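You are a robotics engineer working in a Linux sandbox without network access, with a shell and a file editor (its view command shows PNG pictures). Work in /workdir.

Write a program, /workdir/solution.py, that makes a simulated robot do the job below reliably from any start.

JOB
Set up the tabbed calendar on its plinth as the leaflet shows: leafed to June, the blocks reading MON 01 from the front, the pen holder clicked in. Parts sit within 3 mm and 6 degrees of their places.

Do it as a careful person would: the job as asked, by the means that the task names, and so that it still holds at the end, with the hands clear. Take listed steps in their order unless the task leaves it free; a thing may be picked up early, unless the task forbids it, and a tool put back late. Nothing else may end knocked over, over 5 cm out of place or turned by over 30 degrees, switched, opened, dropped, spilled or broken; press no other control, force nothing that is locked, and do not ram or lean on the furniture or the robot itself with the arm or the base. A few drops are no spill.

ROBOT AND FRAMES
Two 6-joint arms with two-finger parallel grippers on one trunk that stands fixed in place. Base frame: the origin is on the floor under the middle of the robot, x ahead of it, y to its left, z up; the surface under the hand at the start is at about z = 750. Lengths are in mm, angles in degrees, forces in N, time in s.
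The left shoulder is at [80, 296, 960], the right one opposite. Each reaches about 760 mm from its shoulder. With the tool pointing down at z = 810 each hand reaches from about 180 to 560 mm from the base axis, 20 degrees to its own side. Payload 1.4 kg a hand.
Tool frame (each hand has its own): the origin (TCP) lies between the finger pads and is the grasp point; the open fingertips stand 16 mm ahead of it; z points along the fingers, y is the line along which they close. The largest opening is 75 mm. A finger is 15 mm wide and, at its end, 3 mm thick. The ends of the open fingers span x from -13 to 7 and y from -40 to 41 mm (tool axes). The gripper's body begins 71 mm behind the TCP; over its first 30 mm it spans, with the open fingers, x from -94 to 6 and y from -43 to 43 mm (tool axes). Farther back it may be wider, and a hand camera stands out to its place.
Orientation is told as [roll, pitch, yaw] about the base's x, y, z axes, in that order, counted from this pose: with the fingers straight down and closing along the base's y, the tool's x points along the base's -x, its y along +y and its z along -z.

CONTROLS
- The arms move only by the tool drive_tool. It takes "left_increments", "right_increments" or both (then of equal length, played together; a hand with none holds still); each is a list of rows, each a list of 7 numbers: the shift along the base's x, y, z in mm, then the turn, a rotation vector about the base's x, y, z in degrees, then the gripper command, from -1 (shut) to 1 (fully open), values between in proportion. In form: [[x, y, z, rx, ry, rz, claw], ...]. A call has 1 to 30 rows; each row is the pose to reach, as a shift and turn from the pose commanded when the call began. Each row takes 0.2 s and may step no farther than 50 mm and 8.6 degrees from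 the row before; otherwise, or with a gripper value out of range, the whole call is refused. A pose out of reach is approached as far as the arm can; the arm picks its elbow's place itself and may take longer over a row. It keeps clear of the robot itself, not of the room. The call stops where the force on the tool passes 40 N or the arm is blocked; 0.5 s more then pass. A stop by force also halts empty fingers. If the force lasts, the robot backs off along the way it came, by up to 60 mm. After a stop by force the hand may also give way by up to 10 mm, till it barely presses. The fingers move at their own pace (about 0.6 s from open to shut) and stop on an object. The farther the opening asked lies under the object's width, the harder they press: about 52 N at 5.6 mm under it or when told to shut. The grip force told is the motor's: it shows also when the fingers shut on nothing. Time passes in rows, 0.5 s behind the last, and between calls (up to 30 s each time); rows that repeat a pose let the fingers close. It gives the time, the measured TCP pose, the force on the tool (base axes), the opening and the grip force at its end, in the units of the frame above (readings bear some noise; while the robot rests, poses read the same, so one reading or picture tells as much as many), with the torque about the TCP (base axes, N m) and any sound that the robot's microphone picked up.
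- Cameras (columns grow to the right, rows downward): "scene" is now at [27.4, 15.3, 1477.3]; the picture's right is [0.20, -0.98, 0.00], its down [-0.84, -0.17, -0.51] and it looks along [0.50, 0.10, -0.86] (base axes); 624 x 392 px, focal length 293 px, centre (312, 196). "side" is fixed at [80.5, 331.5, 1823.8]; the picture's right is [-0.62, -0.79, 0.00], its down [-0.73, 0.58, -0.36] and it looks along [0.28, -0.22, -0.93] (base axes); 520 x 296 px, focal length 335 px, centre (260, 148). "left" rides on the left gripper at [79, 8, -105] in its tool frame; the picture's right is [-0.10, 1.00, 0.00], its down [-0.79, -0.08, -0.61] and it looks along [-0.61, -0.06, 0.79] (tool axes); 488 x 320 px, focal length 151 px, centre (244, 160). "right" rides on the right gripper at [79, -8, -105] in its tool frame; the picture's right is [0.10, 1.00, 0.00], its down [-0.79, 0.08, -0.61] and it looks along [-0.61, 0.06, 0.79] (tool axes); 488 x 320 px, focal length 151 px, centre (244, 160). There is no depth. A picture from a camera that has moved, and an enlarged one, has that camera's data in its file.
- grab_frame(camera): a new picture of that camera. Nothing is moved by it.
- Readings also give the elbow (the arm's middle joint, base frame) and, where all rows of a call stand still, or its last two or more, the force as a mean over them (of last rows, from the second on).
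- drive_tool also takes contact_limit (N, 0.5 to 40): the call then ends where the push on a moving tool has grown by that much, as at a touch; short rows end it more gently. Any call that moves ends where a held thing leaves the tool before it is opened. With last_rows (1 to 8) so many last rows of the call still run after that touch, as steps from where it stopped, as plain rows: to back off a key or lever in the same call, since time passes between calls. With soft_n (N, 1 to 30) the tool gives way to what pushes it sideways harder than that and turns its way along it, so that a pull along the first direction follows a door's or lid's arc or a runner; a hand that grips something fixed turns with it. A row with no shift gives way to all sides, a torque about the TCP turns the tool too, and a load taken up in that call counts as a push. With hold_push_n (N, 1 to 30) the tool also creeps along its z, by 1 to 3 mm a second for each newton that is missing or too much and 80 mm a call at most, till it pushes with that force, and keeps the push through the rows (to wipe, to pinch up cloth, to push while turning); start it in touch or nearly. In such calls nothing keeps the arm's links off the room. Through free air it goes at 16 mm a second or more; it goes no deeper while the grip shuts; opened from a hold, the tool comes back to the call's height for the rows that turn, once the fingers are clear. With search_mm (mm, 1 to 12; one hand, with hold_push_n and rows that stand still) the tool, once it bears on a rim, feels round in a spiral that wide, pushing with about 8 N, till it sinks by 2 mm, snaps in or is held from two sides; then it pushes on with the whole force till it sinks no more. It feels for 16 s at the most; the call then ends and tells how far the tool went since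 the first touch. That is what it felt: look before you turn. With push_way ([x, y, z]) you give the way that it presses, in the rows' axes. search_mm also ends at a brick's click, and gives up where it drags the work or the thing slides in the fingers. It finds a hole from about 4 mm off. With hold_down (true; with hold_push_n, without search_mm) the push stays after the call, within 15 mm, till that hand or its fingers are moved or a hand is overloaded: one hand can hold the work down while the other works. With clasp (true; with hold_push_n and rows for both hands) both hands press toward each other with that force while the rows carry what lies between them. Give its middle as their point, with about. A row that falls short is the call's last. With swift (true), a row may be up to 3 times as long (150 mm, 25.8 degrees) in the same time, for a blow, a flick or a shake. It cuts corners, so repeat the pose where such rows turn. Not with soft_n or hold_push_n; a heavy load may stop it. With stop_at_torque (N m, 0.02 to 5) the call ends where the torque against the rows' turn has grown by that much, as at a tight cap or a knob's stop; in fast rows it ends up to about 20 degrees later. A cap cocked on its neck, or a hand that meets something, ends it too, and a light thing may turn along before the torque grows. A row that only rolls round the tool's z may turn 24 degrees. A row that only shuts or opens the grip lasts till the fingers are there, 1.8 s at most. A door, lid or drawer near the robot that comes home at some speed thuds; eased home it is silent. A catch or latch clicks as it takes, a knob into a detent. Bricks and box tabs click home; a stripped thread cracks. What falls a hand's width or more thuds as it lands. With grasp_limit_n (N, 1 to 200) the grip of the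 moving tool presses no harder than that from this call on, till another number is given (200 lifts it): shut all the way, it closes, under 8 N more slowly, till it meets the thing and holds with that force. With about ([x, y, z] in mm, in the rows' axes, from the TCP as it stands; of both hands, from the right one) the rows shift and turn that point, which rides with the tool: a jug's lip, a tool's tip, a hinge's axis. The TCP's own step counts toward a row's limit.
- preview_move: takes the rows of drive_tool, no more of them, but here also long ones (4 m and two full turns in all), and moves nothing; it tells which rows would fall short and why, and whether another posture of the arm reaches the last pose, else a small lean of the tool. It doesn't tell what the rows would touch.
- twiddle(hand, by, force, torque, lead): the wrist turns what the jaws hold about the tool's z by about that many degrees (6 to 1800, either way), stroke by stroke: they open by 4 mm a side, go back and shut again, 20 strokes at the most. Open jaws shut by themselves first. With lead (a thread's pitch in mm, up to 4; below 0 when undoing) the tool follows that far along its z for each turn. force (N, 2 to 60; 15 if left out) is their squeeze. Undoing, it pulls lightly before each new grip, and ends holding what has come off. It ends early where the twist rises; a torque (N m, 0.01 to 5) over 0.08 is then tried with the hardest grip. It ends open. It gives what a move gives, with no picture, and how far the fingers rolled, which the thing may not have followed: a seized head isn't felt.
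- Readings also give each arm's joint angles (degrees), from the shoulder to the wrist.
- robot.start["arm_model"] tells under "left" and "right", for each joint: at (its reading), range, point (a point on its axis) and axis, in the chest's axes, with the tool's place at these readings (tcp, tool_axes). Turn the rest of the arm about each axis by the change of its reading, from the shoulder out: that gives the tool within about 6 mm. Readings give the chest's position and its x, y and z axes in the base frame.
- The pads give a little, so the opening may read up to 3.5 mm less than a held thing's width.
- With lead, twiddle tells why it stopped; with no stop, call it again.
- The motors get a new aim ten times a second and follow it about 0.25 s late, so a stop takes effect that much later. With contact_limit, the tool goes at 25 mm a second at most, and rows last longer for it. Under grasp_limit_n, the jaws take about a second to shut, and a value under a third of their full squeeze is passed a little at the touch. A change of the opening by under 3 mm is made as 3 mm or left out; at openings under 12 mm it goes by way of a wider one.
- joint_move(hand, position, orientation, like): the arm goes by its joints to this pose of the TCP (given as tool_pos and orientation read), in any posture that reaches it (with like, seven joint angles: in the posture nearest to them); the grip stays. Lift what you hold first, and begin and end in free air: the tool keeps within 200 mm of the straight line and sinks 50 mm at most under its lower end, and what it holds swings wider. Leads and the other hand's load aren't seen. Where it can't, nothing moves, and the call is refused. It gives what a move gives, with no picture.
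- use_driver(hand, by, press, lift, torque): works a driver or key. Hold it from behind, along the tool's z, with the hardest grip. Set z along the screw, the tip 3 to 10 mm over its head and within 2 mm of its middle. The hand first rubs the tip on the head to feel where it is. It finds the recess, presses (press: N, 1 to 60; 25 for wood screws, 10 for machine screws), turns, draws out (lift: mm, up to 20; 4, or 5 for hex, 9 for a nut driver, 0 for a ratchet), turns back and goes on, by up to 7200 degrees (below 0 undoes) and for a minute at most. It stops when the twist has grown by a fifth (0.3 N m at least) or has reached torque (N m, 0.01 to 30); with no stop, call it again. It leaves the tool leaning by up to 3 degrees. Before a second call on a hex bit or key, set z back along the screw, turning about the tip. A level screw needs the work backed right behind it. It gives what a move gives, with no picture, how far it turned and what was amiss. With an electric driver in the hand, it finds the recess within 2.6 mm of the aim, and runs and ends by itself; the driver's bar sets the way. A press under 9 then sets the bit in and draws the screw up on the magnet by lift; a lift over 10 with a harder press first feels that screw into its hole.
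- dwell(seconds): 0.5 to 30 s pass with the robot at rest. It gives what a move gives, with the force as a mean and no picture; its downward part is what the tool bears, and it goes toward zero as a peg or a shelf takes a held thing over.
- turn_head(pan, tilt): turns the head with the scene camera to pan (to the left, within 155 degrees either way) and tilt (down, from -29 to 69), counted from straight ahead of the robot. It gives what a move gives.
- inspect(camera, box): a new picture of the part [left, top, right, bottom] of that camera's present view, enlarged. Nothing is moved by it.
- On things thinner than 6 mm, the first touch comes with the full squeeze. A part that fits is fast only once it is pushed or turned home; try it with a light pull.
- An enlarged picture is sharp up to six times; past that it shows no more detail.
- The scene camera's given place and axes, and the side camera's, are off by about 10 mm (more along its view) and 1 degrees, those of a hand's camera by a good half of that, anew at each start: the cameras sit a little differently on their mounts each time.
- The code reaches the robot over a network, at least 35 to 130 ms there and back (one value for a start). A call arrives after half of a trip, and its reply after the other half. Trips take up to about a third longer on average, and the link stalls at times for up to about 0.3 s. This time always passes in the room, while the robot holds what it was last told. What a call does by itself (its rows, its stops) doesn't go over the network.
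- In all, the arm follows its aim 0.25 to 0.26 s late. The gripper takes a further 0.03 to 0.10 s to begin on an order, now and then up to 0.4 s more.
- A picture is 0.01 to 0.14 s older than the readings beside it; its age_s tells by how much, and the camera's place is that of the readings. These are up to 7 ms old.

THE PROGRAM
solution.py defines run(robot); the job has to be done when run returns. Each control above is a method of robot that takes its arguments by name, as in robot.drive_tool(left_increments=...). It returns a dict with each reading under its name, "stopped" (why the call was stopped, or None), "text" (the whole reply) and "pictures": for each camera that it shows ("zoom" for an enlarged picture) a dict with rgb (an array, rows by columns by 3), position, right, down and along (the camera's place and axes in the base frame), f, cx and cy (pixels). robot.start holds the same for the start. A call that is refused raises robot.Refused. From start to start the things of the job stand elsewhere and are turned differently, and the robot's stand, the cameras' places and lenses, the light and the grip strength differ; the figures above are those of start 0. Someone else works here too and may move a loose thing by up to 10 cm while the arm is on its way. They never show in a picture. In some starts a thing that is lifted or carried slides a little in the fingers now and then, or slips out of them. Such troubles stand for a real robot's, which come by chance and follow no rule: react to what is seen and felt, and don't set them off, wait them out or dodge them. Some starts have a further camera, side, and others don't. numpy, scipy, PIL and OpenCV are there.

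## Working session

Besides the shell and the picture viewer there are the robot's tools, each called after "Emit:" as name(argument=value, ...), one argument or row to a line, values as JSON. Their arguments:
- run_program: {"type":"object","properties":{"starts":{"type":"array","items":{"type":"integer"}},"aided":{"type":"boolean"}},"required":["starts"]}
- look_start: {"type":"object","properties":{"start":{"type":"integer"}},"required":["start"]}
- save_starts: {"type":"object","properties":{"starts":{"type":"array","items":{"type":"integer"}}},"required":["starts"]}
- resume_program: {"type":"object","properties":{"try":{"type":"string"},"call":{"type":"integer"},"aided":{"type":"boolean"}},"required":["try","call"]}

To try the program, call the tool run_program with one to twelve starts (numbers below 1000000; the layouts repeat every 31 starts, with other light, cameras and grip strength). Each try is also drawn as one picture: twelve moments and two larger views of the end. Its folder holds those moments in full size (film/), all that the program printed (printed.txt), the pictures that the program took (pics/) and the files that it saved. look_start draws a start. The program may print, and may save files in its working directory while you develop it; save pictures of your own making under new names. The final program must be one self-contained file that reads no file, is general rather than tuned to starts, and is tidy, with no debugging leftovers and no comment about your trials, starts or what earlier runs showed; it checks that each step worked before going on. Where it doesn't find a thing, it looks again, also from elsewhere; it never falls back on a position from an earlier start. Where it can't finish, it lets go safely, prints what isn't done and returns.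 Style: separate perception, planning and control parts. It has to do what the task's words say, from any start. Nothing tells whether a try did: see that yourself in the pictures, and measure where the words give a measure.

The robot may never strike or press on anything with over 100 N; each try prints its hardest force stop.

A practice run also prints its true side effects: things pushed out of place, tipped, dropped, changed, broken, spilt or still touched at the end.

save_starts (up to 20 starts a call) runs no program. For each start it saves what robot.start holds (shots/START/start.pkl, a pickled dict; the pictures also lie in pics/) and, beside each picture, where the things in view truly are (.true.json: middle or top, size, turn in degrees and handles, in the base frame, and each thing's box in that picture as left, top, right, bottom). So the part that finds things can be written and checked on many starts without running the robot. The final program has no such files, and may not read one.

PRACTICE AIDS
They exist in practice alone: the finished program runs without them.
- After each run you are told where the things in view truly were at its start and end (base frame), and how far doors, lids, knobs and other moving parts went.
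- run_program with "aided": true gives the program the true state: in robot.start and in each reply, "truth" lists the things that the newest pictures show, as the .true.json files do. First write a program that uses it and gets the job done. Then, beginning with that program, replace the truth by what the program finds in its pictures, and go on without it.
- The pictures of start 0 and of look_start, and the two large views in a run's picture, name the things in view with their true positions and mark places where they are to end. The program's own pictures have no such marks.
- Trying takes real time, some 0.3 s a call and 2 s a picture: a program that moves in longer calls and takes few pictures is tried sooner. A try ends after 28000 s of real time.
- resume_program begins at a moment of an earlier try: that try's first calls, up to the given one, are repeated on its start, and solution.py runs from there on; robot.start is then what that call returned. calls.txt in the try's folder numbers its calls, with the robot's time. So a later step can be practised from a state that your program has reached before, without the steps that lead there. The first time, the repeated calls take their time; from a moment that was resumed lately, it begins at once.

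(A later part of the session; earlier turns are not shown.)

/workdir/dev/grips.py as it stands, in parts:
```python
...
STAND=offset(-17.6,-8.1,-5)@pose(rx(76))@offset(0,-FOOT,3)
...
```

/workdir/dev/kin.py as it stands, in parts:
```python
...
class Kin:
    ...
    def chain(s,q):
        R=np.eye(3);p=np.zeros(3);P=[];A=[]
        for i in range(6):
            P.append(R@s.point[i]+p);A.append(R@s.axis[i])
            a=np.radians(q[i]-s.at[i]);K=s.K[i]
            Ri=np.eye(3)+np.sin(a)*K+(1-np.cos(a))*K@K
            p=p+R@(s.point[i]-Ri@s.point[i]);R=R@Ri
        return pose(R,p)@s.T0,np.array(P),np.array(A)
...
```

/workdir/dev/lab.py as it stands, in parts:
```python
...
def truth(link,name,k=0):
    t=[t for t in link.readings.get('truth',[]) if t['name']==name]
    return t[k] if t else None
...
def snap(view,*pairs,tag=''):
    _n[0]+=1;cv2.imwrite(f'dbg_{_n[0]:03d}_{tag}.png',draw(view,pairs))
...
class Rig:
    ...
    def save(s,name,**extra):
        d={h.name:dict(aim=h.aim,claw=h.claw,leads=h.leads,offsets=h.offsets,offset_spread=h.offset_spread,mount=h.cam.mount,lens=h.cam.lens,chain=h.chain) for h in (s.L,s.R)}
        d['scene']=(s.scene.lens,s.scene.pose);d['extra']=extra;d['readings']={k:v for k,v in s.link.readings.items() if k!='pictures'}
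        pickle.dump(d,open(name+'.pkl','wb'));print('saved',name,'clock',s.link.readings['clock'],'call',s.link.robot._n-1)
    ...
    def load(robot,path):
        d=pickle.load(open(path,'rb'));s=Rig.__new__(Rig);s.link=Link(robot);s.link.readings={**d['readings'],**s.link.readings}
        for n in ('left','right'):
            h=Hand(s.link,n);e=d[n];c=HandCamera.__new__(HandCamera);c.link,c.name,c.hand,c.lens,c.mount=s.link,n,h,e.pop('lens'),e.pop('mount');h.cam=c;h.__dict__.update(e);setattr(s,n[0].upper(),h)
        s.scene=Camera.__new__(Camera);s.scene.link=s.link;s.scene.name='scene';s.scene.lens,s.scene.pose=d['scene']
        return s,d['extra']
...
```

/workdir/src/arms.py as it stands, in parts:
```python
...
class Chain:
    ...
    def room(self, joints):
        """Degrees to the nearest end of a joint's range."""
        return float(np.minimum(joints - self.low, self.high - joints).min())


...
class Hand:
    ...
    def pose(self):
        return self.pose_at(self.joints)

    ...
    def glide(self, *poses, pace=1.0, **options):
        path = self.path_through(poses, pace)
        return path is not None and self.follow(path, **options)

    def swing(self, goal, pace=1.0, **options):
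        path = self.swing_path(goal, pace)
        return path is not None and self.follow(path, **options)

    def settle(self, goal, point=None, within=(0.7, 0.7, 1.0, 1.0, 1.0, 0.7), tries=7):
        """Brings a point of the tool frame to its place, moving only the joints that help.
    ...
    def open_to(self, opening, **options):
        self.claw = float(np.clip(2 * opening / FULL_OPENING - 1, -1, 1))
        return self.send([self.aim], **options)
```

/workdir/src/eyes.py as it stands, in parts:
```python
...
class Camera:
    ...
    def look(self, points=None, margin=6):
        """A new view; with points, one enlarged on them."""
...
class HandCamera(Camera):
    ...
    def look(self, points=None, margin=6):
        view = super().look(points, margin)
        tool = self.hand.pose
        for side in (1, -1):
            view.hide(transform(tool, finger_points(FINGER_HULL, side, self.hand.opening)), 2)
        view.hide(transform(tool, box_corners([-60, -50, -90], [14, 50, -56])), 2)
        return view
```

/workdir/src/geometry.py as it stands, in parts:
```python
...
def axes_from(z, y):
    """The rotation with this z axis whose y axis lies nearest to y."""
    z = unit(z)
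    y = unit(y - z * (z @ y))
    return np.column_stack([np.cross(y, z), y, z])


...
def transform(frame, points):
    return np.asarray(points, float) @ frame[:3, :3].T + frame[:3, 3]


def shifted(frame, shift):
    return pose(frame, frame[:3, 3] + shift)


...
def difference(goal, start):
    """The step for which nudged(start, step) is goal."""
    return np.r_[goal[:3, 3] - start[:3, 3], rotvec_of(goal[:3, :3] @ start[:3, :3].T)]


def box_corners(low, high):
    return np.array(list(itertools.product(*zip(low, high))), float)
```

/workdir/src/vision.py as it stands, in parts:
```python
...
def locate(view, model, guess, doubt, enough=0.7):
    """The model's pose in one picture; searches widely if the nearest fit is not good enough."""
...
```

```bash
cd /workdir && cat src/arms.py src/eyes.py
```

```text
from parts import *
# ======================================================================
# Control: kinematics, and a hand that makes up for friction and offsets
# ======================================================================
ROW_MM, ROW_DEGREES = 44.0, 7.6
FULL_OPENING = 75.0


class Chain:
    """The kinematics of one arm."""

    MOVING = [0, 1, 3, 4, 5, 6]

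    def __init__(self, model, chest):
        self.rest = np.array(model["at"])[self.MOVING]
        self.low, self.high = np.array(model["range"])[self.MOVING].T
        self.points = transform(chest, np.array(model["point"])[self.MOVING])
        self.axes = unit(np.array(model["axis"])[self.MOVING] @ chest[:3, :3].T)
        self.tool = chest @ pose(nearest_rotation(np.array(model["tool_axes"]).T), model["tcp"])
        self.skews = np.cross(np.eye(3), self.axes[:, None])
        self.squares = self.skews @ self.skews

    def links(self, joints):
        """The tool's pose, and a point on each joint's axis with that axis."""
        angles = np.radians(joints - self.rest)[:, None, None]
        turns = np.eye(3) + np.sin(angles) * self.skews + (1 - np.cos(angles)) * self.squares
        rotation, shift, points, axes = np.eye(3), np.zeros(3), np.zeros((6, 3)), np.zeros((6, 3))
        for k in range(6):
            points[k], axes[k] = rotation @ self.points[k] + shift, rotation @ self.axes[k]
            rotation = rotation @ turns[k]
            shift = points[k] - rotation @ self.points[k]
        return pose(rotation, shift) @ self.tool, points, axes

    def forward(self, joints):
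        return self.links(joints)[0]

    def jacobian(self, joints, point):
        """How a point that rides on the tool shifts and turns for a degree of each joint."""
        _, points, axes = self.links(joints)
        return np.r_[np.radians(np.cross(axes, point - points)).T, axes.T]

    def solve(self, goal, seed):
        """The joint angles nearest to this pose, and by how many mm they miss it."""
        joints = np.array(seed, float)
        for _ in range(30):
            tool, points, axes = self.links(joints)
            miss = difference(goal, tool) * [1, 1, 1, 3, 3, 3]
            if length(miss) < 0.02:
                break
            slope = np.r_[np.radians(np.cross(axes, tool[:3, 3] - points)).T, 3 * axes.T]
            step = np.linalg.solve(slope.T @ slope + 0.02 * np.eye(6), slope.T @ miss)
            moved = np.clip(joints + step * min(1, 25 / np.abs(step).max()), self.low, self.high)
            if length(moved - joints) < 0.002:
                break
            joints = moved
        return joints, length(miss)

    def room(self, joints):
        """Degrees to the nearest end of a joint's range."""
        return float(np.minimum(joints - self.low, self.high - joints).min())


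class Link:
    """The robot and its newest readings."""

    def __init__(self, robot):
        self.robot = robot
        self.readings = dict(robot.start)

    def call(self, control, **arguments):
        reply = getattr(self.robot, control)(**arguments)
        self.readings.update(reply)
        return reply

    def picture(self, camera, box=None):
        if box is None:
            return self.call("grab_frame", camera=camera)["pictures"][camera]
        return self.call("inspect", camera=camera, box=[int(edge) for edge in box])["pictures"]["zoom"]


class Hand:
    """One arm. Poses are true ones: the motors' readings corrected by the offsets learnt so far."""

    DEAD_BAND = np.array([0.33, 0.75, 0.6, 0.45, 0.45, 0.55])
    RIPPLE = np.array([0.07, 0.15, 0.15, 0.14, 0.14, 0.15])
    OFFSET_DOUBT = np.array([1.2, 0.7, 0.9, 1.5, 1.8, 3.5, 12, 12, 8])

    def __init__(self, link, name):
        self.link, self.name = link, name
        readings = link.readings
        chest = pose(nearest_rotation(np.array(readings["chest axes"]).T), readings["chest position"])
        self.chain = Chain(readings["arm_model"][name], chest)
        self.aim = self.motor_pose()
        self.claw = float(np.clip(2 * self.opening / FULL_OPENING - 1, -1, 1))
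        self.leads = np.array([-self.DEAD_BAND, self.DEAD_BAND])
        self.offsets, self.offset_spread = np.zeros(9), np.diag(self.OFFSET_DOUBT ** 2)
        self.halted = None

    def reading(self, key):
        return np.array(self.link.readings[f"{self.name}_{key}"], float)

    @property
    def opening(self):
        return float(self.reading("gripper_width"))

    def motor_pose(self):
        rotation = Rotation.from_euler("xyz", self.reading("orientation"), degrees=True).as_matrix()
        return pose(rotation @ TOOL_DOWN, self.reading("tool_pos"))

    @property
    def joints(self):
        return self.chain.solve(self.motor_pose(), self.reading("joint angles")[Chain.MOVING])[0]

    def pose_at(self, joints):
        return shifted(self.chain.forward(joints + self.offsets[:6]), self.offsets[6:])

    @property
    def pose(self):
        return self.pose_at(self.joints)

    def joints_for(self, goal, seed=None):
        """The motor angles for a true pose, or None if it is out of reach."""
        goal = shifted(goal, -self.offsets[6:])
        for start in (seed, self.chain.rest):
            if start is not None:
                joints, miss = self.chain.solve(goal, start)
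                if miss < 0.5:
                    return joints - self.offsets[:6]
        return None

    def room_at(self, goal):
        joints = self.joints_for(goal)
        return -90.0 if joints is None else self.chain.room(joints)

    def learn_offsets(self, seen, known):
        """Corrects the offsets from the pose at which a part with a known pose was seen."""
        tool = self.pose
        miss = difference(known @ inverse(seen) @ tool, tool)
        slope = np.c_[self.chain.jacobian(self.joints, place_of(tool) - self.offsets[6:]), np.eye(6, 3)]
        noise = np.diag(np.square([1.5, 1.5, 1.5, 0.3, 0.3, 0.3]))
        gain = self.offset_spread @ slope.T @ np.linalg.inv(slope @ self.offset_spread @ slope.T + noise)
        self.offsets += gain @ miss
        self.offset_spread -= gain @ slope @ self.offset_spread

    def send(self, aims, **options):
        """Drives the motors through these poses. Tells whether the last one was commanded."""
        rows, self.halted = [], None
        for aim in aims:
            before = rows[-1] if rows else self.aim
            step = difference(aim, before)
            count = int(max(length(step[:3]) / 49, length(step[3:]) / 8.4)) + 1
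            rows += [nudged(before, step * (k + 1) / count) for k in range(count)]
        for first in range(0, len(rows), 18):
            part = rows[first:first + 18]
            increments = [[*map(float, difference(row, self.aim)), self.claw] for row in part]
            reply = self.link.call("drive_tool", **{f"{self.name}_increments": increments}, **options)
            self.halted = reply["stopped"] or next((key for key in reply if "out of reach" in key), None)
            self.aim = self.motor_pose() if self.halted else part[-1]
            if self.halted:
                return False
        return True

    def follow(self, path, learn=True, **options):
        """Takes the joints along a path, each commanded ahead by the lead that its friction needs."""
        at, aims = self.joints, []
        for joints in path:
            way = np.clip((joints - at) / 0.08, -1, 1)
            lead = self.leads.mean(0) + way * (self.leads[1] - self.leads[0]) / 2
            aims.append(self.chain.forward(np.clip(joints + lead, self.chain.low + 0.3, self.chain.high - 0.3)))
            at = joints
        done = self.send(aims, **options)
        if done and learn:
            miss = np.clip((at - self.joints) * np.abs(way), -6, 6)
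            own = np.clip(miss, -0.3, 0.3)
            self.leads += miss - own + 0.2 * own
            self.leads[(way > 0).astype(int), np.arange(6)] += 0.35 * own
            half = np.clip((self.leads[1] - self.leads[0]) / 2, 0.5 * self.DEAD_BAND, 1.8 * self.DEAD_BAND)
            self.leads = self.leads.mean(0) + [-half, half]
        return done

    def path_through(self, poses, pace=1.0):
        """Joint angles along straight lines through these poses, or None if one is out of reach."""
        path, before = [self.joints], self.pose
        for goal in poses:
            step = difference(goal, before)
            count = int(max(length(step[:3]) / ROW_MM, length(step[3:]) / ROW_DEGREES) / pace) + 1
            for k in range(count):
                path.append(self.joints_for(nudged(before, step * (k + 1) / count), path[-1]))
                if path[-1] is None:
                    return None
            before = goal
        return path[1:]

    def swing_path(self, goal, pace=1.0):
        """Joint angles along a straight line in joint space, eased at both ends."""
        start = self.joints
        end = self.joints_for(goal, start)
        if end is None:
            return None
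        knots = [self.chain.forward(start + (end - start) * share) for share in np.linspace(0, 1, 9)]
        steps = np.array([difference(b, a) for a, b in zip(knots, knots[1:])])
        rows = 8 * max(np.linalg.norm(steps[:, :3], axis=1).max() / ROW_MM,
                       np.linalg.norm(steps[:, 3:], axis=1).max() / ROW_DEGREES) / pace
        speeds = np.r_[0.5, np.ones(int(rows)), 0.5]
        return [start + (end - start) * share for share in np.cumsum(speeds) / speeds.sum()]

    def glide(self, *poses, pace=1.0, **options):
        path = self.path_through(poses, pace)
        return path is not None and self.follow(path, **options)

    def swing(self, goal, pace=1.0, **options):
        path = self.swing_path(goal, pace)
        return path is not None and self.follow(path, **options)

    def settle(self, goal, point=None, within=(0.7, 0.7, 1.0, 1.0, 1.0, 0.7), tries=7):
        """Brings a point of the tool frame to its place, moving only the joints that help.

        within gives the error to put up with: three shifts and three turns, in the base axes.
        """
        carried = offset(*(FINGERTIP if point is None else point))
        weights = 1 / np.array(within, float)
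        for attempt in range(tries + 1):
            joints = self.joints
            at = self.pose_at(joints) @ carried
            miss = difference(goal @ carried, at) * weights
            if np.abs(miss).max() < 1 or attempt == tries:
                break
            if np.abs(miss).max() > 8:
                moved = self.glide(goal, pace=0.4)
            else:
                slope = self.chain.jacobian(joints, place_of(at) - self.offsets[6:]) * weights[:, None]
                moved = self.follow([joints + self.steadiest_step(slope, miss)])
            if not moved:
                return False
        return bool(np.abs(miss).max() < 2)

    def steadiest_step(self, slope, miss):
        """The joint step that leaves the least error, given that each joint moved adds its ripple."""
        ripple = (slope ** 2).sum(0) * self.RIPPLE ** 2
        options = []
        for used in list(itertools.product((0.0, 1.0), repeat=6))[1:]:
            part = slope * used
            step = np.linalg.solve(part.T @ part + 0.01 * np.eye(6), part.T @ miss)
            options.append((length(miss - part @ step) ** 2 + ripple @ used, step))
        return min(options, key=lambda option: option[0])[1]

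    def open_to(self, opening, **options):
        self.claw = float(np.clip(2 * opening / FULL_OPENING - 1, -1, 1))
        return self.send([self.aim], **options)
from arms import *
# ======================================================================
# Perception: the cameras
# ======================================================================


def given_camera(picture):
    axes = np.column_stack([picture["right"], picture["down"], picture["along"]])
    return pose(nearest_rotation(axes), picture["position"])


class Camera:
    """A camera whose pose is kept more exactly than its pictures tell."""

    def __init__(self, link, name):
        self.link, self.name = link, name
        self.lens = link.robot.start["pictures"][name]
        self.pose = given_camera(self.lens)

    def look(self, points=None, margin=6):
        """A new view; with points, one enlarged on them."""
        camera, box = self.pose, None
        if points is not None:
            whole = View(self.lens, camera)
            pixels = whole.project(points)
            low, high = (np.clip(corner, 0, whole.size) for corner in (pixels.min(0) - margin, pixels.max(0) + margin))
            half = np.maximum(high - low, whole.size / 6) / 2
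            middle = np.clip((low + high) / 2, half, whole.size - half)
            box = np.r_[middle - half, middle + half] if (2 * half < 0.9 * whole.size).all() else None
        return View(self.link.picture(self.name, box), camera)


class HandCamera(Camera):
    """The camera on a hand. Its place on the hand is measured on the outline of the fingers."""

    def __init__(self, hand):
        self.link, self.name, self.hand = hand.link, hand.name, hand
        self.lens = self.link.robot.start["pictures"][self.name]
        self.mount = inverse(hand.motor_pose()) @ given_camera(self.lens)

    @property
    def pose(self):
        return self.hand.pose @ self.mount

    def measure_mount(self):
        """Tells whether the fingers stood out well enough."""
        eye = offset(*place_of(self.mount))
        model = Edges().add(finger_edges(self.hand.opening), inverse(eye))
        view = Camera.look(self, transform(self.hand.pose @ eye, model.ends[:, 0]), margin=18)
        view.camera = self.mount
        fit = locate(view, model, eye, (5, 4, 5, 0.4, 0.4, 0.4), enough=0.85)
        if fit.support > 0.75:
            self.mount = eye @ inverse(fit.frame) @ self.mount
        return fit.support > 0.75

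    def look(self, points=None, margin=6):
        view = super().look(points, margin)
        tool = self.hand.pose
        for side in (1, -1):
            view.hide(transform(tool, finger_points(FINGER_HULL, side, self.hand.opening)), 2)
        view.hide(transform(tool, box_corners([-60, -50, -90], [14, 50, -56])), 2)
        return view
```

```bash
cd /workdir && cat dev/lab.py dev/off.py dev/grips.py solution.py; cat py show dbg
```

```text
import sys; sys.path.insert(0,'/workdir/src'); sys.path.insert(0,'/workdir/dev')
from eyes import *
import pickle,os,time
np.set_printoptions(precision=1,suppress=True,linewidth=200)
def truth(link,name,k=0):
    t=[t for t in link.readings.get('truth',[]) if t['name']==name]
    return t[k] if t else None
def tr(link,*names):
    for t in link.readings.get('truth',[]):
        if any(n in t['name'] for n in names): print('   T',t['name'],t['centre'],t.get('yaw',''),t.get('tilt',''),t.get('now',''),t.get('axis',''),t.get('pivot',''))
def draw(view,pairs,scale=1.5):
    im=cv2.resize(view.rgb.astype(np.uint8)[:,:,::-1],None,fx=scale,fy=scale,interpolation=cv2.INTER_CUBIC)
    for model,T in pairs:
        _,px,_,_=edge_pieces(view,model,T)
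        for a,b in px: cv2.line(im,tuple(((a*scale-.5)*16).astype(int)),tuple(((b*scale-.5)*16).astype(int)),(0,255,0),1,cv2.LINE_AA,4)
    return im
_n=[0]
def snap(view,*pairs,tag=''):
    _n[0]+=1;cv2.imwrite(f'dbg_{_n[0]:03d}_{tag}.png',draw(view,pairs))
PLINTH_CORNERS=box_corners(PLINTH_LOW,PLINTH_HIGH)
CAL_CORNERS=box_corners([-133,-172,-7],[133,8,5])
class Rig:
    def __init__(s,robot):
        s.link=Link(robot);s.L=Hand(s.link,'left');s.R=Hand(s.link,'right')
        if 'scene' in robot.start['pictures'] and 'left' in robot.start['pictures']:
            s.scene=Camera(s.link,'scene');s.L.cam=HandCamera(s.L);s.R.cam=HandCamera(s.R)
    def save(s,name,**extra):
        d={h.name:dict(aim=h.aim,claw=h.claw,leads=h.leads,offsets=h.offsets,offset_spread=h.offset_spread,mount=h.cam.mount,lens=h.cam.lens,chain=h.chain) for h in (s.L,s.R)}
        d['scene']=(s.scene.lens,s.scene.pose);d['extra']=extra;d['readings']={k:v for k,v in s.link.readings.items() if k!='pictures'}
        pickle.dump(d,open(name+'.pkl','wb'));print('saved',name,'clock',s.link.readings['clock'],'call',s.link.robot._n-1)
    @staticmethod
    def load(robot,path):
        d=pickle.load(open(path,'rb'));s=Rig.__new__(Rig);s.link=Link(robot);s.link.readings={**d['readings'],**s.link.readings}
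        for n in ('left','right'):
            h=Hand(s.link,n);e=d[n];c=HandCamera.__new__(HandCamera);c.link,c.name,c.hand,c.lens,c.mount=s.link,n,h,e.pop('lens'),e.pop('mount');h.cam=c;h.__dict__.update(e);setattr(s,n[0].upper(),h)
        s.scene=Camera.__new__(Camera);s.scene.link=s.link;s.scene.name='scene';s.scene.lens,s.scene.pose=d['scene']
        return s,d['extra']
    def calibrate(s):
        t=truth(s.link,'calendar plinth');P=pose(rz(t['yaw']),np.array(t['centre'])+[0,0,9]);s.P=P
        for h,sg in ((s.L,1),(s.R,-1)):
            h.swing(pose(TOOL_DOWN,[260,sg*520,1000]));print(h.name,'mount',h.cam.measure_mount(),h.cam.mount[:3,3])
        for h,sg in ((s.L,1),(s.R,-1)):
            for yaw,pit,d in ((-sg*10,-12,[-40,sg*60,170]),(-sg*70,-20,[-50,sg*0,170])):
                h.swing(pose(rz(yaw)@ry(pit)@TOOL_DOWN,place_of(P)+d))
                v=h.cam.look(transform(P,PLINTH_CORNERS),20);f=locate(v,PLINTH_EDGES,P,(10,10,8,2,2,3))
                print(h.name,round(f.support,2),f.count,difference(f.frame,P));h.learn_offsets(f.frame,P)
            print(h.offsets)
            h.swing(pose(TOOL_DOWN,[260,sg*520,1000]))
from lab import *
import json
class FakeRobot:
    def __init__(s,n): s.start=pickle.load(open(f'/workdir/shots/{n}/start.pkl','rb'))
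def things(n):
    out={}
    for c in ('scene','side','left','right'):
        f=f'/workdir/shots/{n}/pics/000_{c}.true.json'
        if os.path.exists(f):
            for t in json.load(open(f))['things']:
                k=t['name']
                if k in('date cube','pen'): k=k+str(t['centre'][:2])
                out[k]=t
    return out
_l=Link(FakeRobot(0));L=Hand(_l,'left');R=Hand(_l,'right')
from eyes import *
def foot(psi,b,roll,x=0,depth=22):
    R_=rx(-b)@rz(psi)@axes_from(Y,roll*Z)
    return pose(R_,np.array([x,FOOT+depth,-4.4])-R_@FINGERTIP)
def spine(gam,tau,roll,x=0,depth=5,z=-3):
    R_=rx(tau)@rz(-gam)@axes_from(-Y,roll*Z)
    return pose(R_,np.array([x,-depth,z])-R_@FINGERTIP)
STAND=offset(-17.6,-8.1,-5)@pose(rx(76))@offset(0,-FOOT,3)
def view_poses(h,eye,target,up=26):
    out=[]
    for roll in range(0,360,15):
        z=unit(np.array(target,float)-eye);C=pose(axes_from(z,-Z+0.01*X)@rz(roll)@rx(-up),eye);T=C@inverse(h.cam.mount)
        out.append((h.room_at(T),roll,T))
    return sorted(out,key=lambda t:-t[0])
def leaf_pose(a,r=86,x=133,K=(-26,2.5,-5),lag0=35,tilts=((0,20,76,180),(22,20,16,12)),yaws=((0,40,76,180),(14,20,24,28))):
    """tool pose in the standing calendar's frame"""
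    up=STAND[:3,:3].T
    z=up@rz(-np.interp(a,*yaws))@ry(-np.interp(a,*tilts))@-X
    rolled=min(a,125)-lag0
    R_=axes_from(z,rx(-rolled)@Z)
    return pose(R_,np.array([x,0,0])+rx(-a)@[0,-r,2]-R_@np.array(K))
import sys; sys.path.insert(0,'/workdir/dev')
from lab import *
from grips import *
def run(robot):
    g,ex=Rig.load(robot,'/workdir/runs/019_start1/stood.pkl');P=ex['P'];L,R=g.L,g.R
    L.swing(pose(TOOL_DOWN,[260,450,1020]))
    C=P@STAND
    R.open_to(0)
    R.glide(shifted(R.pose,P[:3,:3]@[40,-30,0]));R.swing(C@leaf_pose(45,x=180))
    v=R.cam.look();f=locate(v,CALENDAR_EDGES,C,(6,6,6,1,1,1),0.6);snap(v,(CALENDAR_EDGES,f.frame),tag='near')
    print(f.support,f.count,difference(f.frame,C),f.spread);C=f.frame
    def see(a):
        g.scene.look(transform(P,box_corners([-170,-110,-20],[260,200,320])));R.cam.look()
        t=truth(g.link,'tabbed may leaf');c=truth(g.link,'tabbed calendar');print(a,t['now'],t['axis'],t['pivot'],c['centre'],c['yaw'],c['tilt'])
    R.glide(*[C@leaf_pose(a,x=165) for a in (30,10,-8)],pace=0.6);R.settle(C@leaf_pose(-8,x=165),within=(1.5,)*6,tries=3);R.glide(C@leaf_pose(-8),pace=0.3)
    see(-8);last=-8
    for end in (20,60,100,140,170,195):
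        R.glide(*[C@leaf_pose(a) for a in np.linspace(last,end,8)[1:]]);last=end;see(end)
    R.glide(C@leaf_pose(180,x=180));see(0)
    g.save('leafed',P=P)
#!/bin/bash
rm -f /tmp/a.png
PYTHONPATH=$PYTHONPATH:/workdir/dev:/workdir/src exec python3 "$@"
#!/bin/bash
# show RUN cols scale [pic numbers...]
r=$(ls -d /workdir/runs/$(printf %03d $1)_*); c=$2; s=$3; shift 3; rm -f /tmp/a.png
if [ $# -eq 0 ]; then f=$(ls $r/pics/*.png | grep -v /000_); else f=""; for n in "$@"; do f="$f $(ls $r/pics/$(printf %03d $n)_*.png)"; done; fi
echo $f | sed "s#$r/pics/##g"; python3 /workdir/mont.py /tmp/a.png $c $s $f
#!/bin/bash
# dbg RUNDIR cols scale patterns...
r=$(ls -d /workdir/runs/$1*|head -1); c=$2; s=$3; shift 3; rm -f /tmp/a.png; f=""
if [ $# -eq 0 ]; then f=$(ls $r/dbg_*.png); else for n in "$@"; do f="$f $(ls $r/$n*.png)"; done; fi
echo $f | sed "s#$r/##g"; python3 /workdir/mont.py /tmp/a.png $c $s $f
```

```bash
cd /workdir; ls runs; cat shots/0/pics/000_scene.true.json | head -c 6000; ls shots/0 shots/0/pics
```

```text
002_start0
003_start0
004_start0
005_start0
006_start0
007_start0
008_start0
009_start0
009_start15
009_start4
010_start1
010_start6
011_start1
011_start6
012_start1
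013_start1
014_start1
015_start1
016_start1
016_start7
017_start1
018_start1
019_start1
020_start1
021_start1
{"time_s": 0.0, "things": [{"name": "calendar plinth", "centre": [469.0, 116.0, 764.0], "size": [325.0, 180.0, 18.0], "yaw": -90.0, "tilt": 0, "foot_top_z": [755.0, 773.0], "box": [249, 150, 371, 222]}, {"name": "date cube", "centre": [420.0, -233.0, 770.0], "size": [30.0, 30.0, 30.0], "yaw": 65.0, "tilt": 0, "foot_top_z": [755.0, 785.0], "box": [425, 210, 444, 228]}, {"name": "tabbed calendar", "centre": [438.0, 453.0, 794.0], "size": [218.0, 179.0, 12.0], "yaw": -90.0, "tilt": 0, "foot_top_z": [788.0, 800.0], "box": [146, 140, 225, 201]}, {"name": "weekday block", "centre": [387.0, -141.0, 770.0], "size": [62.0, 30.0, 30.0], "yaw": -3.0, "tilt": 0, "foot_top_z": [755.0, 785.0], "box": [391, 210, 407, 237]}, {"name": "date cube", "centre": [323.0, -6.0, 770.0], "size": [30.0, 30.0, 30.0], "yaw": -24.0, "tilt": 0, "foot_top_z": [755.0, 785.0], "box": [338, 227, 355, 246]}, {"name": "desk pen", "centre": [540.0, -177.0, 827.0], "size": [10.0, 10.0, 134.0], "yaw": -90.0, "tilt": 2, "foot_top_z": [760.0, 894.0], "box": [414, 152, 431, 177]}, {"name": "pen holder", "centre": [541.0, -119.0, 807.0], "size": [24.0, 24.0, 56.0], "yaw": -90.0, "tilt": 0, "foot_top_z": [779.0, 835.0], "box": [392, 160, 403, 176]}, {"name": "pen", "centre": [440.0, -510.0, 755.0], "size": [142.0, 12.0, 10.0], "yaw": -10.0, "tilt": 0, "foot_top_z": [750.0, 760.0], "box": [535, 211, 541, 257]}, {"name": "pen", "centre": [400.0, -555.0, 755.0], "size": [142.0, 12.0, 10.0], "yaw": 5.0, "tilt": 0, "foot_top_z": [750.0, 760.0], "box": [554, 240, 569, 277]}, {"name": "desk pad", "centre": [441.0, 153.0, 752.0], "size": [860.0, 320.0, 5.0], "yaw": -90.0, "tilt": 0, "foot_top_z": [750.0, 755.0], "box":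 [135, 131, 451, 274]}, {"name": "back board", "centre": [426.0, 453.0, 792.0], "moves": "turns", "axis": [0.0, -1.0, 0.0], "pivot": [511.0, 453.0, 791.0], "now": -0.0, "shut_open": [0.0, 28.0], "box": [141, 172, 233, 203]}, {"name": "highlighter", "centre": [420.0, -605.0, 759.0], "size": [122.0, 17.0, 17.0], "yaw": -4.0, "tilt": 0, "foot_top_z": [750.0, 767.0], "box": [572, 224, 587, 269]}, {"name": "tabbed january leaf", "centre": [447.0, 451.0, 798.0], "moves": "turns", "axis": [0.0, 1.0, 0.0], "pivot": [519.0, 453.0, 795.0], "now": -0.0, "shut_open": [0.0, 329.0], "box": [151, 142, 239, 191]}, {"name": "tabbed march leaf", "centre": [447.0, 451.0, 798.0], "moves": "turns", "axis": [0.0, 1.0, 0.0], "pivot": [519.0, 453.0, 795.0], "now": -0.0, "shut_open": [0.0, 329.0], "box": [157, 144, 237, 190]}, {"name": "tabbed may leaf", "centre": [447.0, 451.0, 797.0], "moves": "turns", "axis": [0.0, 1.0, 0.0], "pivot": [519.0, 453.0, 795.0], "now": -0.0, "shut_open": [0.0, 329.0], "box": [156, 168, 240, 190]}, {"name": "tabbed july leaf", "centre": [448.0, 451.0, 797.0], "moves": "turns", "axis": [0.0, 1.0, 0.0], "pivot": [519.0, 453.0, 795.0], "now": -0.0, "shut_open": [0.0, 329.0], "box": [155, 167, 242, 190]}]}shots/0:
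pics
start.pkl

shots/0/pics:
000_left.json
000_left.png
000_left.true.json
000_right.json
000_right.png
000_right.true.json
000_scene.json
000_scene.png
000_scene.true.json
000_side.json
000_side.png
000_side.true.json
```

View /workdir/start0/pics/000_scene.png

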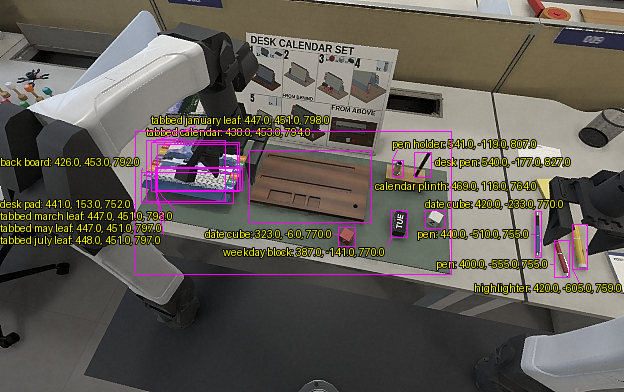

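View /workdir/start0/pics/000_side.png

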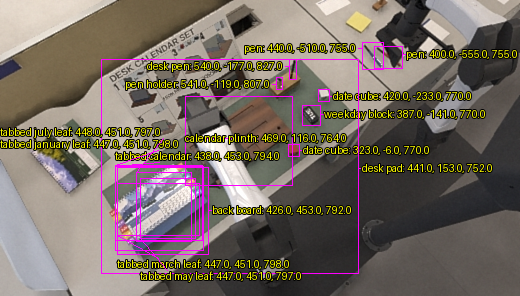

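```bash
cd /workdir && for r in 002 003 004 005; do echo $r; ls runs/${r}_start0/pics | grep png | tr '\n' ' '; echo; done; ./show 2 3 0.6
```

```text
002
000_left.png 000_right.png 000_scene.png 000_side.png 001_zoom.png 002_zoom.png 003_zoom.png 004_zoom.png 005_zoom.png 006_zoom.png 007_zoom.png 008_zoom.png 009_zoom.png 010_zoom.png 
003
000_left.png 000_right.png 000_scene.png 000_side.png 002_left.png 007_left.png 008_zoom.png 010_right.png 011_zoom.png 014_right.png 015_zoom.png 018_right.png 019_scene.png 
004
000_left.png 000_right.png 000_scene.png 000_side.png 002_scene.png 003_zoom.png 004_zoom.png 009_right.png 010_zoom.png 011_zoom.png 012_zoom.png 014_right.png 017_right.png 018_zoom.png 022_scene.png 023_zoom.png 025_zoom.png 027_zoom.png 028_right.png 
005
000_left.png 000_right.png 000_scene.png 000_side.png 003_scene.png 006_left.png 007_zoom.png 010_left.png 011_zoom.png 014_scene.png 016_scene.png 017_left.png 
001_zoom.png 002_zoom.png 003_zoom.png 004_zoom.png 005_zoom.png 006_zoom.png 007_zoom.png 008_zoom.png 009_zoom.png 010_zoom.png
```

View /tmp/a.png

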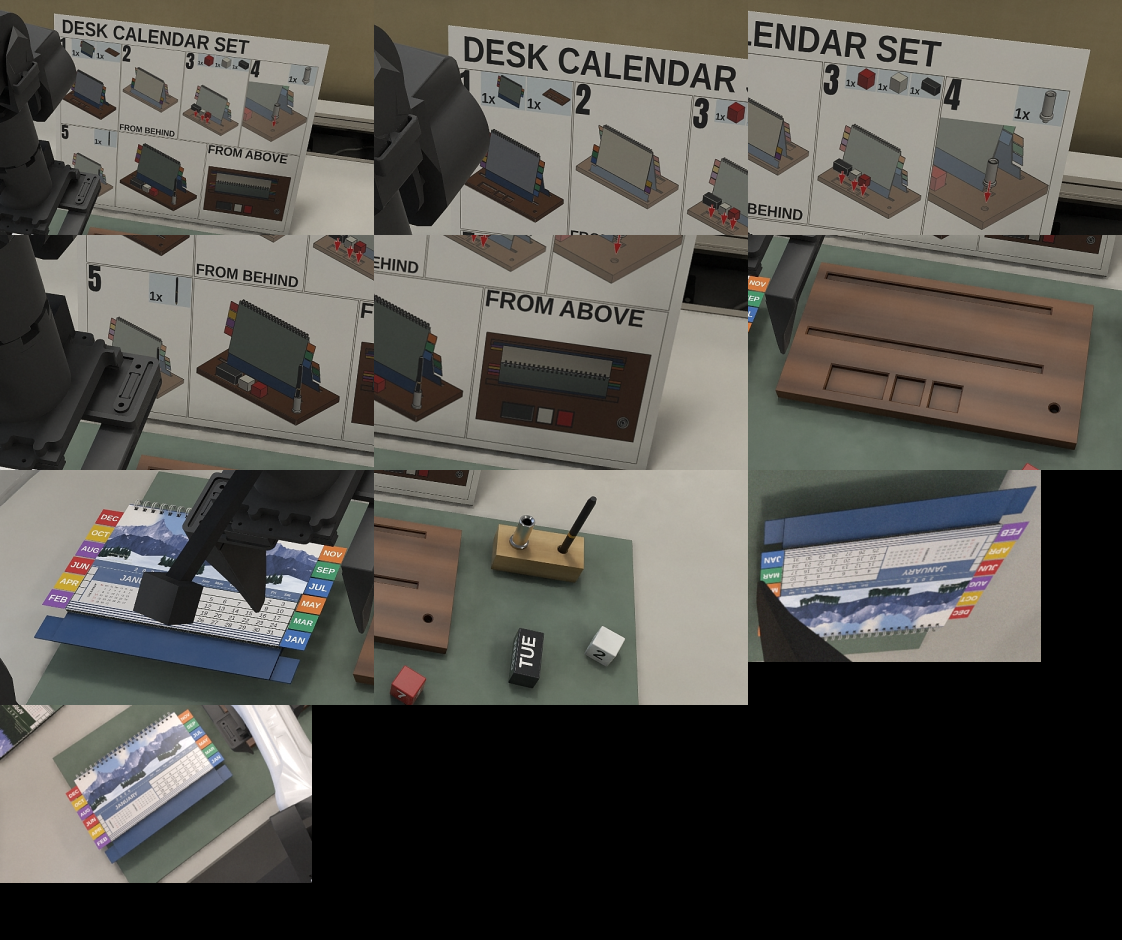

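```bash
cd /workdir && cat runs/021_start1/printed.txt; ls runs/021_start1 runs/021_start1/pics; ./show 21 4 0.5
```

```text
0.7487463334810769 65 [ 5.1  0.1  0.3 -0.3 -0.1 -1.2] [0.9 1.5 0.3 0.2 0.5 0.4]
-8 -0.0 [0.07, 1.0, 0.0] [479.0, 83.0, 935.0] [461.0, 84.0, 855.0] -94.0 76
20 14.4 [0.07, 1.0, 0.0] [479.0, 83.0, 934.0] [461.0, 84.0, 855.0] -94.0 76
60 52.9 [0.09, 1.0, 0.0] [480.0, 88.0, 934.0] [462.0, 89.0, 855.0] -95.0 76
100 93.5 [0.11, 0.99, -0.02] [487.0, 91.0, 939.0] [465.0, 92.0, 860.0] -96.0 74
140 144.4 [0.09, 1.0, 0.0] [480.0, 88.0, 935.0] [461.0, 89.0, 855.0] -95.0 76
170 322.8 [0.08, 1.0, 0.0] [479.0, 88.0, 935.0] [460.0, 89.0, 855.0] -95.0 76
195 329.6 [0.08, 1.0, 0.0] [479.0, 88.0, 935.0] [460.0, 89.0, 855.0] -95.0 76
0 329.6 [0.08, 1.0, 0.0] [479.0, 88.0, 935.0] [460.0, 89.0, 855.0] -95.0 76
saved leafed clock 174.9 call 31
runs/021_start1:
calls.txt
dbg_001_near.png
film
film.png
leafed.pkl
pics
printed.txt
solution.py

runs/021_start1/pics:
157_zoom.json
157_zoom.png
163_right.json
163_right.png
167_zoom.json
167_zoom.png
168_right.json
168_right.png
170_zoom.json
170_zoom.png
171_right.json
171_right.png
174_zoom.json
174_zoom.png
175_right.json
175_right.png
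177_zoom.json
177_zoom.png
178_right.json
178_right.png
180_zoom.json
180_zoom.png
181_right.json
181_right.png
183_zoom.json
183_zoom.png
184_right.json
184_right.png
187_zoom.json
187_zoom.png
188_right.json
188_right.png
190_zoom.json
190_zoom.png
191_right.json
191_right.png
157_zoom.png 163_right.png 167_zoom.png 168_right.png 170_zoom.png 171_right.png 174_zoom.png 175_right.png 177_zoom.png 178_right.png 180_zoom.png 181_right.png 183_zoom.png 184_right.png 187_zoom.png 188_right.png 190_zoom.png 191_right.png
```

View /tmp/a.png

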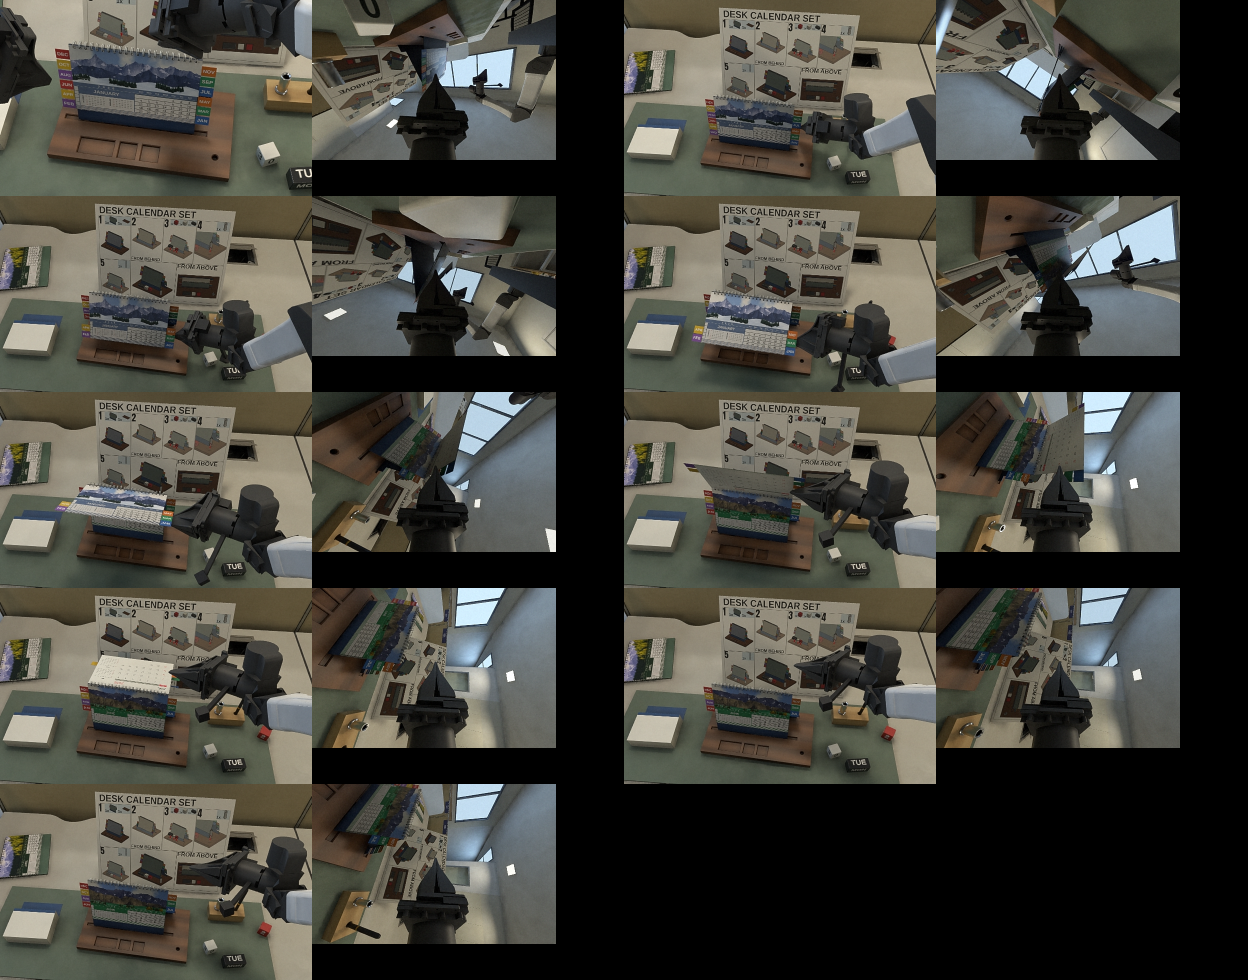

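```bash
cd /workdir && cat >> dev/grips.py <<'E'
def leaf_a(a,r,x=132,yaw=25,pitch=20):
    """tool pose in the standing calendar's frame; fixed posture"""
    R_=STAND[:3,:3].T@axes_from(rz(-yaw)@ry(-pitch)@-X,Z)
    knots=(0,50,90,166)
    K=np.array([np.interp(a,knots,v) for v in ((4.5,4.5,-22,-23),(0,5,5,0),(-4,-4,-2,-2))])
    return pose(R_,np.array([x,0,0])+rx(-a)@[0,-r,2]-R_@K)
E
cat > solution.py <<'E'
import sys; sys.path.insert(0,'/workdir/dev')
from lab import *
from grips import *
def run(robot):
    g,ex=Rig.load(robot,'/workdir/runs/019_start1/stood.pkl');P=ex['P'];L,R=g.L,g.R
    L.swing(pose(TOOL_DOWN,[260,450,1020]))
    C=P@STAND
    R.open_to(0)
    R.glide(shifted(R.pose,P[:3,:3]@[40,-30,0]));R.swing(C@leaf_a(25,80,x=180))
    v=R.cam.look();f=locate(v,CALENDAR_EDGES,C,(6,6,6,1,1,1),0.6);snap(v,(CALENDAR_EDGES,f.frame),tag='near')
    print(f.support,f.count,difference(f.frame,C),f.spread);C=f.frame
    def see(a,pic=True):
        g.scene.look(transform(P,box_corners([-170,-110,-20],[260,200,320])))
        if pic: R.cam.look()
        c=truth(g.link,'tabbed calendar');print(a,[truth(g.link,f'tabbed {m} leaf') and truth(g.link,f'tabbed {m} leaf')['now'] for m in ('january','march','may','july')],c['centre'],c['yaw'],c['tilt'],R.chain.room(R.joints).__round__())
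    for r in (128.4,107,85.6):
        a0=-np.degrees(10/r)
        R.glide(C@leaf_a(25,r,x=165),C@leaf_a(a0,r,x=160),pace=0.6);R.settle(C@leaf_a(a0,r,x=160),within=(1.5,)*6,tries=3);R.glide(C@leaf_a(a0,r),pace=0.3)
        see(a0);last=a0
        for end in (20,60,100,150,195):
            R.glide(*[C@leaf_a(a,r) for a in np.linspace(last,end,6)[1:]]);last=end;see(end,r<100)
        R.glide(C@leaf_a(180,r,x=170),C@leaf_a(100,90,x=170))
    see(0)
    g.save('leafed',P=P)
E
```

```text
(no output)
```

Emit:
resume_program(
  try="019_start1",
  call=129,
  aided=true,
)

```text
start 1: the program ran to its end; ended at 201 s after 59 calls; force stops 0; side effects: none; picture: runs/022_start1/film.png
truly, at the start (base frame, mm): calendar plinth middle [446.0, 68.0, 764.0], turned -94.0 degrees; date cube middle [398.0, -157.0, 770.0], turned -68.0 degrees; tabbed calendar middle [426.0, 386.0, 794.0], turned -90.0 degrees; weekday block middle [357.0, -223.0, 770.0], turned -82.0 degrees; date cube middle [472.0, -331.0, 770.0], turned 153.0 degrees; desk pen middle [526.0, -244.0, 827.0], turned -90.0 degrees; pen holder middle [527.0, -186.0, 807.0], turned -90.0 degrees; desk pad middle [429.0, 86.0, 752.0], turned -90.0 degrees; pen middle [440.0, -610.0, 755.0], turned -10.0 degrees; back board middle [415.0, 386.0, 792.0], turned to -0.0 degrees (shut 0.0, open 28.0); tabbed january leaf middle [435.0, 384.0, 798.0], turned to -0.0 degrees (shut 0.0, open 329.0); tabbed march leaf middle [436.0, 384.0, 798.0], turned to -0.0 degrees (shut 0.0, open 329.0); tabbed may leaf middle [436.0, 384.0, 797.0], turned to -0.0 degrees (shut 0.0, open 329.0); tabbed july leaf middle [436.0, 384.0, 797.0], turned to -0.0 degrees (shut 0.0, open 329.0); tabbed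 september leaf middle [437.0, 384.0, 796.0], turned to -0.0 degrees (shut 0.0, open 329.0); pen middle [400.0, -655.0, 755.0], turned 5.0 degrees
truly, at the end (base frame, mm): calendar plinth middle [446.0, 68.0, 764.0], turned -94.0 degrees; date cube middle [398.0, -157.0, 770.0], turned -68.0 degrees; tabbed calendar middle [460.0, 88.0, 855.0], turned -95.0 degrees; weekday block middle [357.0, -223.0, 770.0], turned -82.0 degrees; date cube middle [472.0, -331.0, 770.0], turned 153.0 degrees; desk pen middle [526.0, -244.0, 827.0], turned -90.0 degrees; pen holder middle [527.0, -186.0, 807.0], turned -90.0 degrees; tabbed july leaf middle [460.0, 86.0, 865.0], turned to -0.0 degrees (shut 0.0, open 329.0); tabbed september leaf middle [461.0, 86.0, 865.0], turned to -0.0 degrees (shut 0.0, open 329.0); tabbed november leaf middle [461.0, 86.0, 865.0], turned to -0.0 degrees (shut 0.0, open 329.0); tabbed june leaf middle [460.0, 90.0, 865.0], turned to -0.0 degrees (shut 0.0, open 329.0); tabbed august leaf middle [461.0, 90.0, 865.0], turned to -0.0 degrees (shut 0.0, open 329.0); tabbed october leaf middle [461.0, 90.0, 865.0], turned to -0.0 degrees (shut 0.0, open 329.0); tabbed december leaf middle [462.0, 90.0, 865.0], turned to -0.0 degrees (shut 0.0, open 329.0); tabbed may leaf middle [498.0, 83.0, 865.0], turned to 329.3 degrees (shut 0.0, open 329.0); tabbed march leaf middle [497.0, 83.0, 864.0], turned to 329.3 degrees (shut 0.0, open 329.0)
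truly, parts that move: back board turns from 0 (shut) to 28 (open) degrees: -0 at the start, -0 to 28 on the way, 28 at the end; tabbed january leaf turns from 0 (shut) to 329 (open) degrees: -0 at the start, -0 to 329.5 on the way, 329.3 at the end; tabbed march leaf turns from 0 (shut) to 329 (open) degrees: -0 at the start, -0 to 329.3 on the way, 329.3 at the end; tabbed may leaf turns from 0 (shut) to 329 (open) degrees: -0 at the start, -0 to 329.3 on the way, 329.3 at the end; tabbed july leaf turns from 0 (shut) to 329 (open) degrees: -0 at the start, -0 to -0 on the way, -0 at the end; tabbed september leaf turns from 0 (shut) to 329 (open) degrees: -0 at the start, -0 to -0 on the way, -0 at the end; tabbed november leaf turns from 0 (shut) to 329 (open) degrees: -0 at the start, -0 to -0 on the way, -0 at the end; tabbed december leaf turns from 0 (shut) to 329 (open) degrees: -0 at the start, -0 to -0 on the way, -0 at the end
0.6922305457402556 89 [-0.5 -1.7 -2.5 -0.3 -0.1  0.1] [0.7 0.5 0.2 0.1 0.3 0.1]
-4.462288124071832 [-0.0, -0.0, -0.0, -0.0] [461.0, 84.0, 855.0] -94.0 76 24
20 [18.8, -0.0, -0.0, -0.0] [461.0, 84.0, 855.0] -94.0 76 18
60 [59.0, -0.0, -0.0, -0.0] [460.0, 84.0, 855.0] -94.0 76 19
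100 [99.3, -0.0, -0.0, -0.0] [460.0, 84.0, 855.0] -94.0 76 26
150 [149.6, -0.0, -0.0, -0.0] [460.0, 84.0, 855.0] -94.0 76 48
195 [329.5, -0.0, -0.0, -0.0] [460.0, 84.0, 855.0] -94.0 76 46
-5.354745748886198 [329.5, -0.0, -0.0, -0.0] [460.0, 84.0, 855.0] -94.0 76 29
20 [None, 18.6, -0.0, -0.0] [460.0, 84.0, 855.0] -94.0 76 25
60 [None, 57.1, -0.0, -0.0] [460.0, 85.0, 855.0] -95.0 76 23
100 [None, 98.1, -0.0, -0.0] [461.0, 87.0, 855.0] -95.0 76 28
150 [None, 150.2, -0.0, -0.0] [461.0, 87.0, 855.0] -95.0 76 47
195 [329.2, 329.2, -0.0, -0.0] [460.0, 87.0, 855.0] -95.0 76 46
-6.693432186107748 [329.2, 329.2, -0.0, -0.0] [460.0, 87.0, 855.0] -95.0 76 34
20 [None, None, 15.8, -0.0] [460.0, 87.0, 855.0] -95.0 76 31
60 [None, None, 55.5, -0.0] [461.0, 87.0, 855.0] -95.0 76 28
100 [None, None, 98.3, -0.0] [461.0, 88.0, 855.0] -96.0 76 31
150 [None, None, 150.3, -0.0] [461.0, 88.0, 855.0] -96.0 76 48
195 [329.3, 329.3, 329.3, -0.0] [460.0, 88.0, 855.0] -95.0 76 46
0 [None, 329.3, 329.3, -0.0] [460.0, 88.0, 855.0] -95.0 76 28
saved leafed clock 201.0 call 59
```

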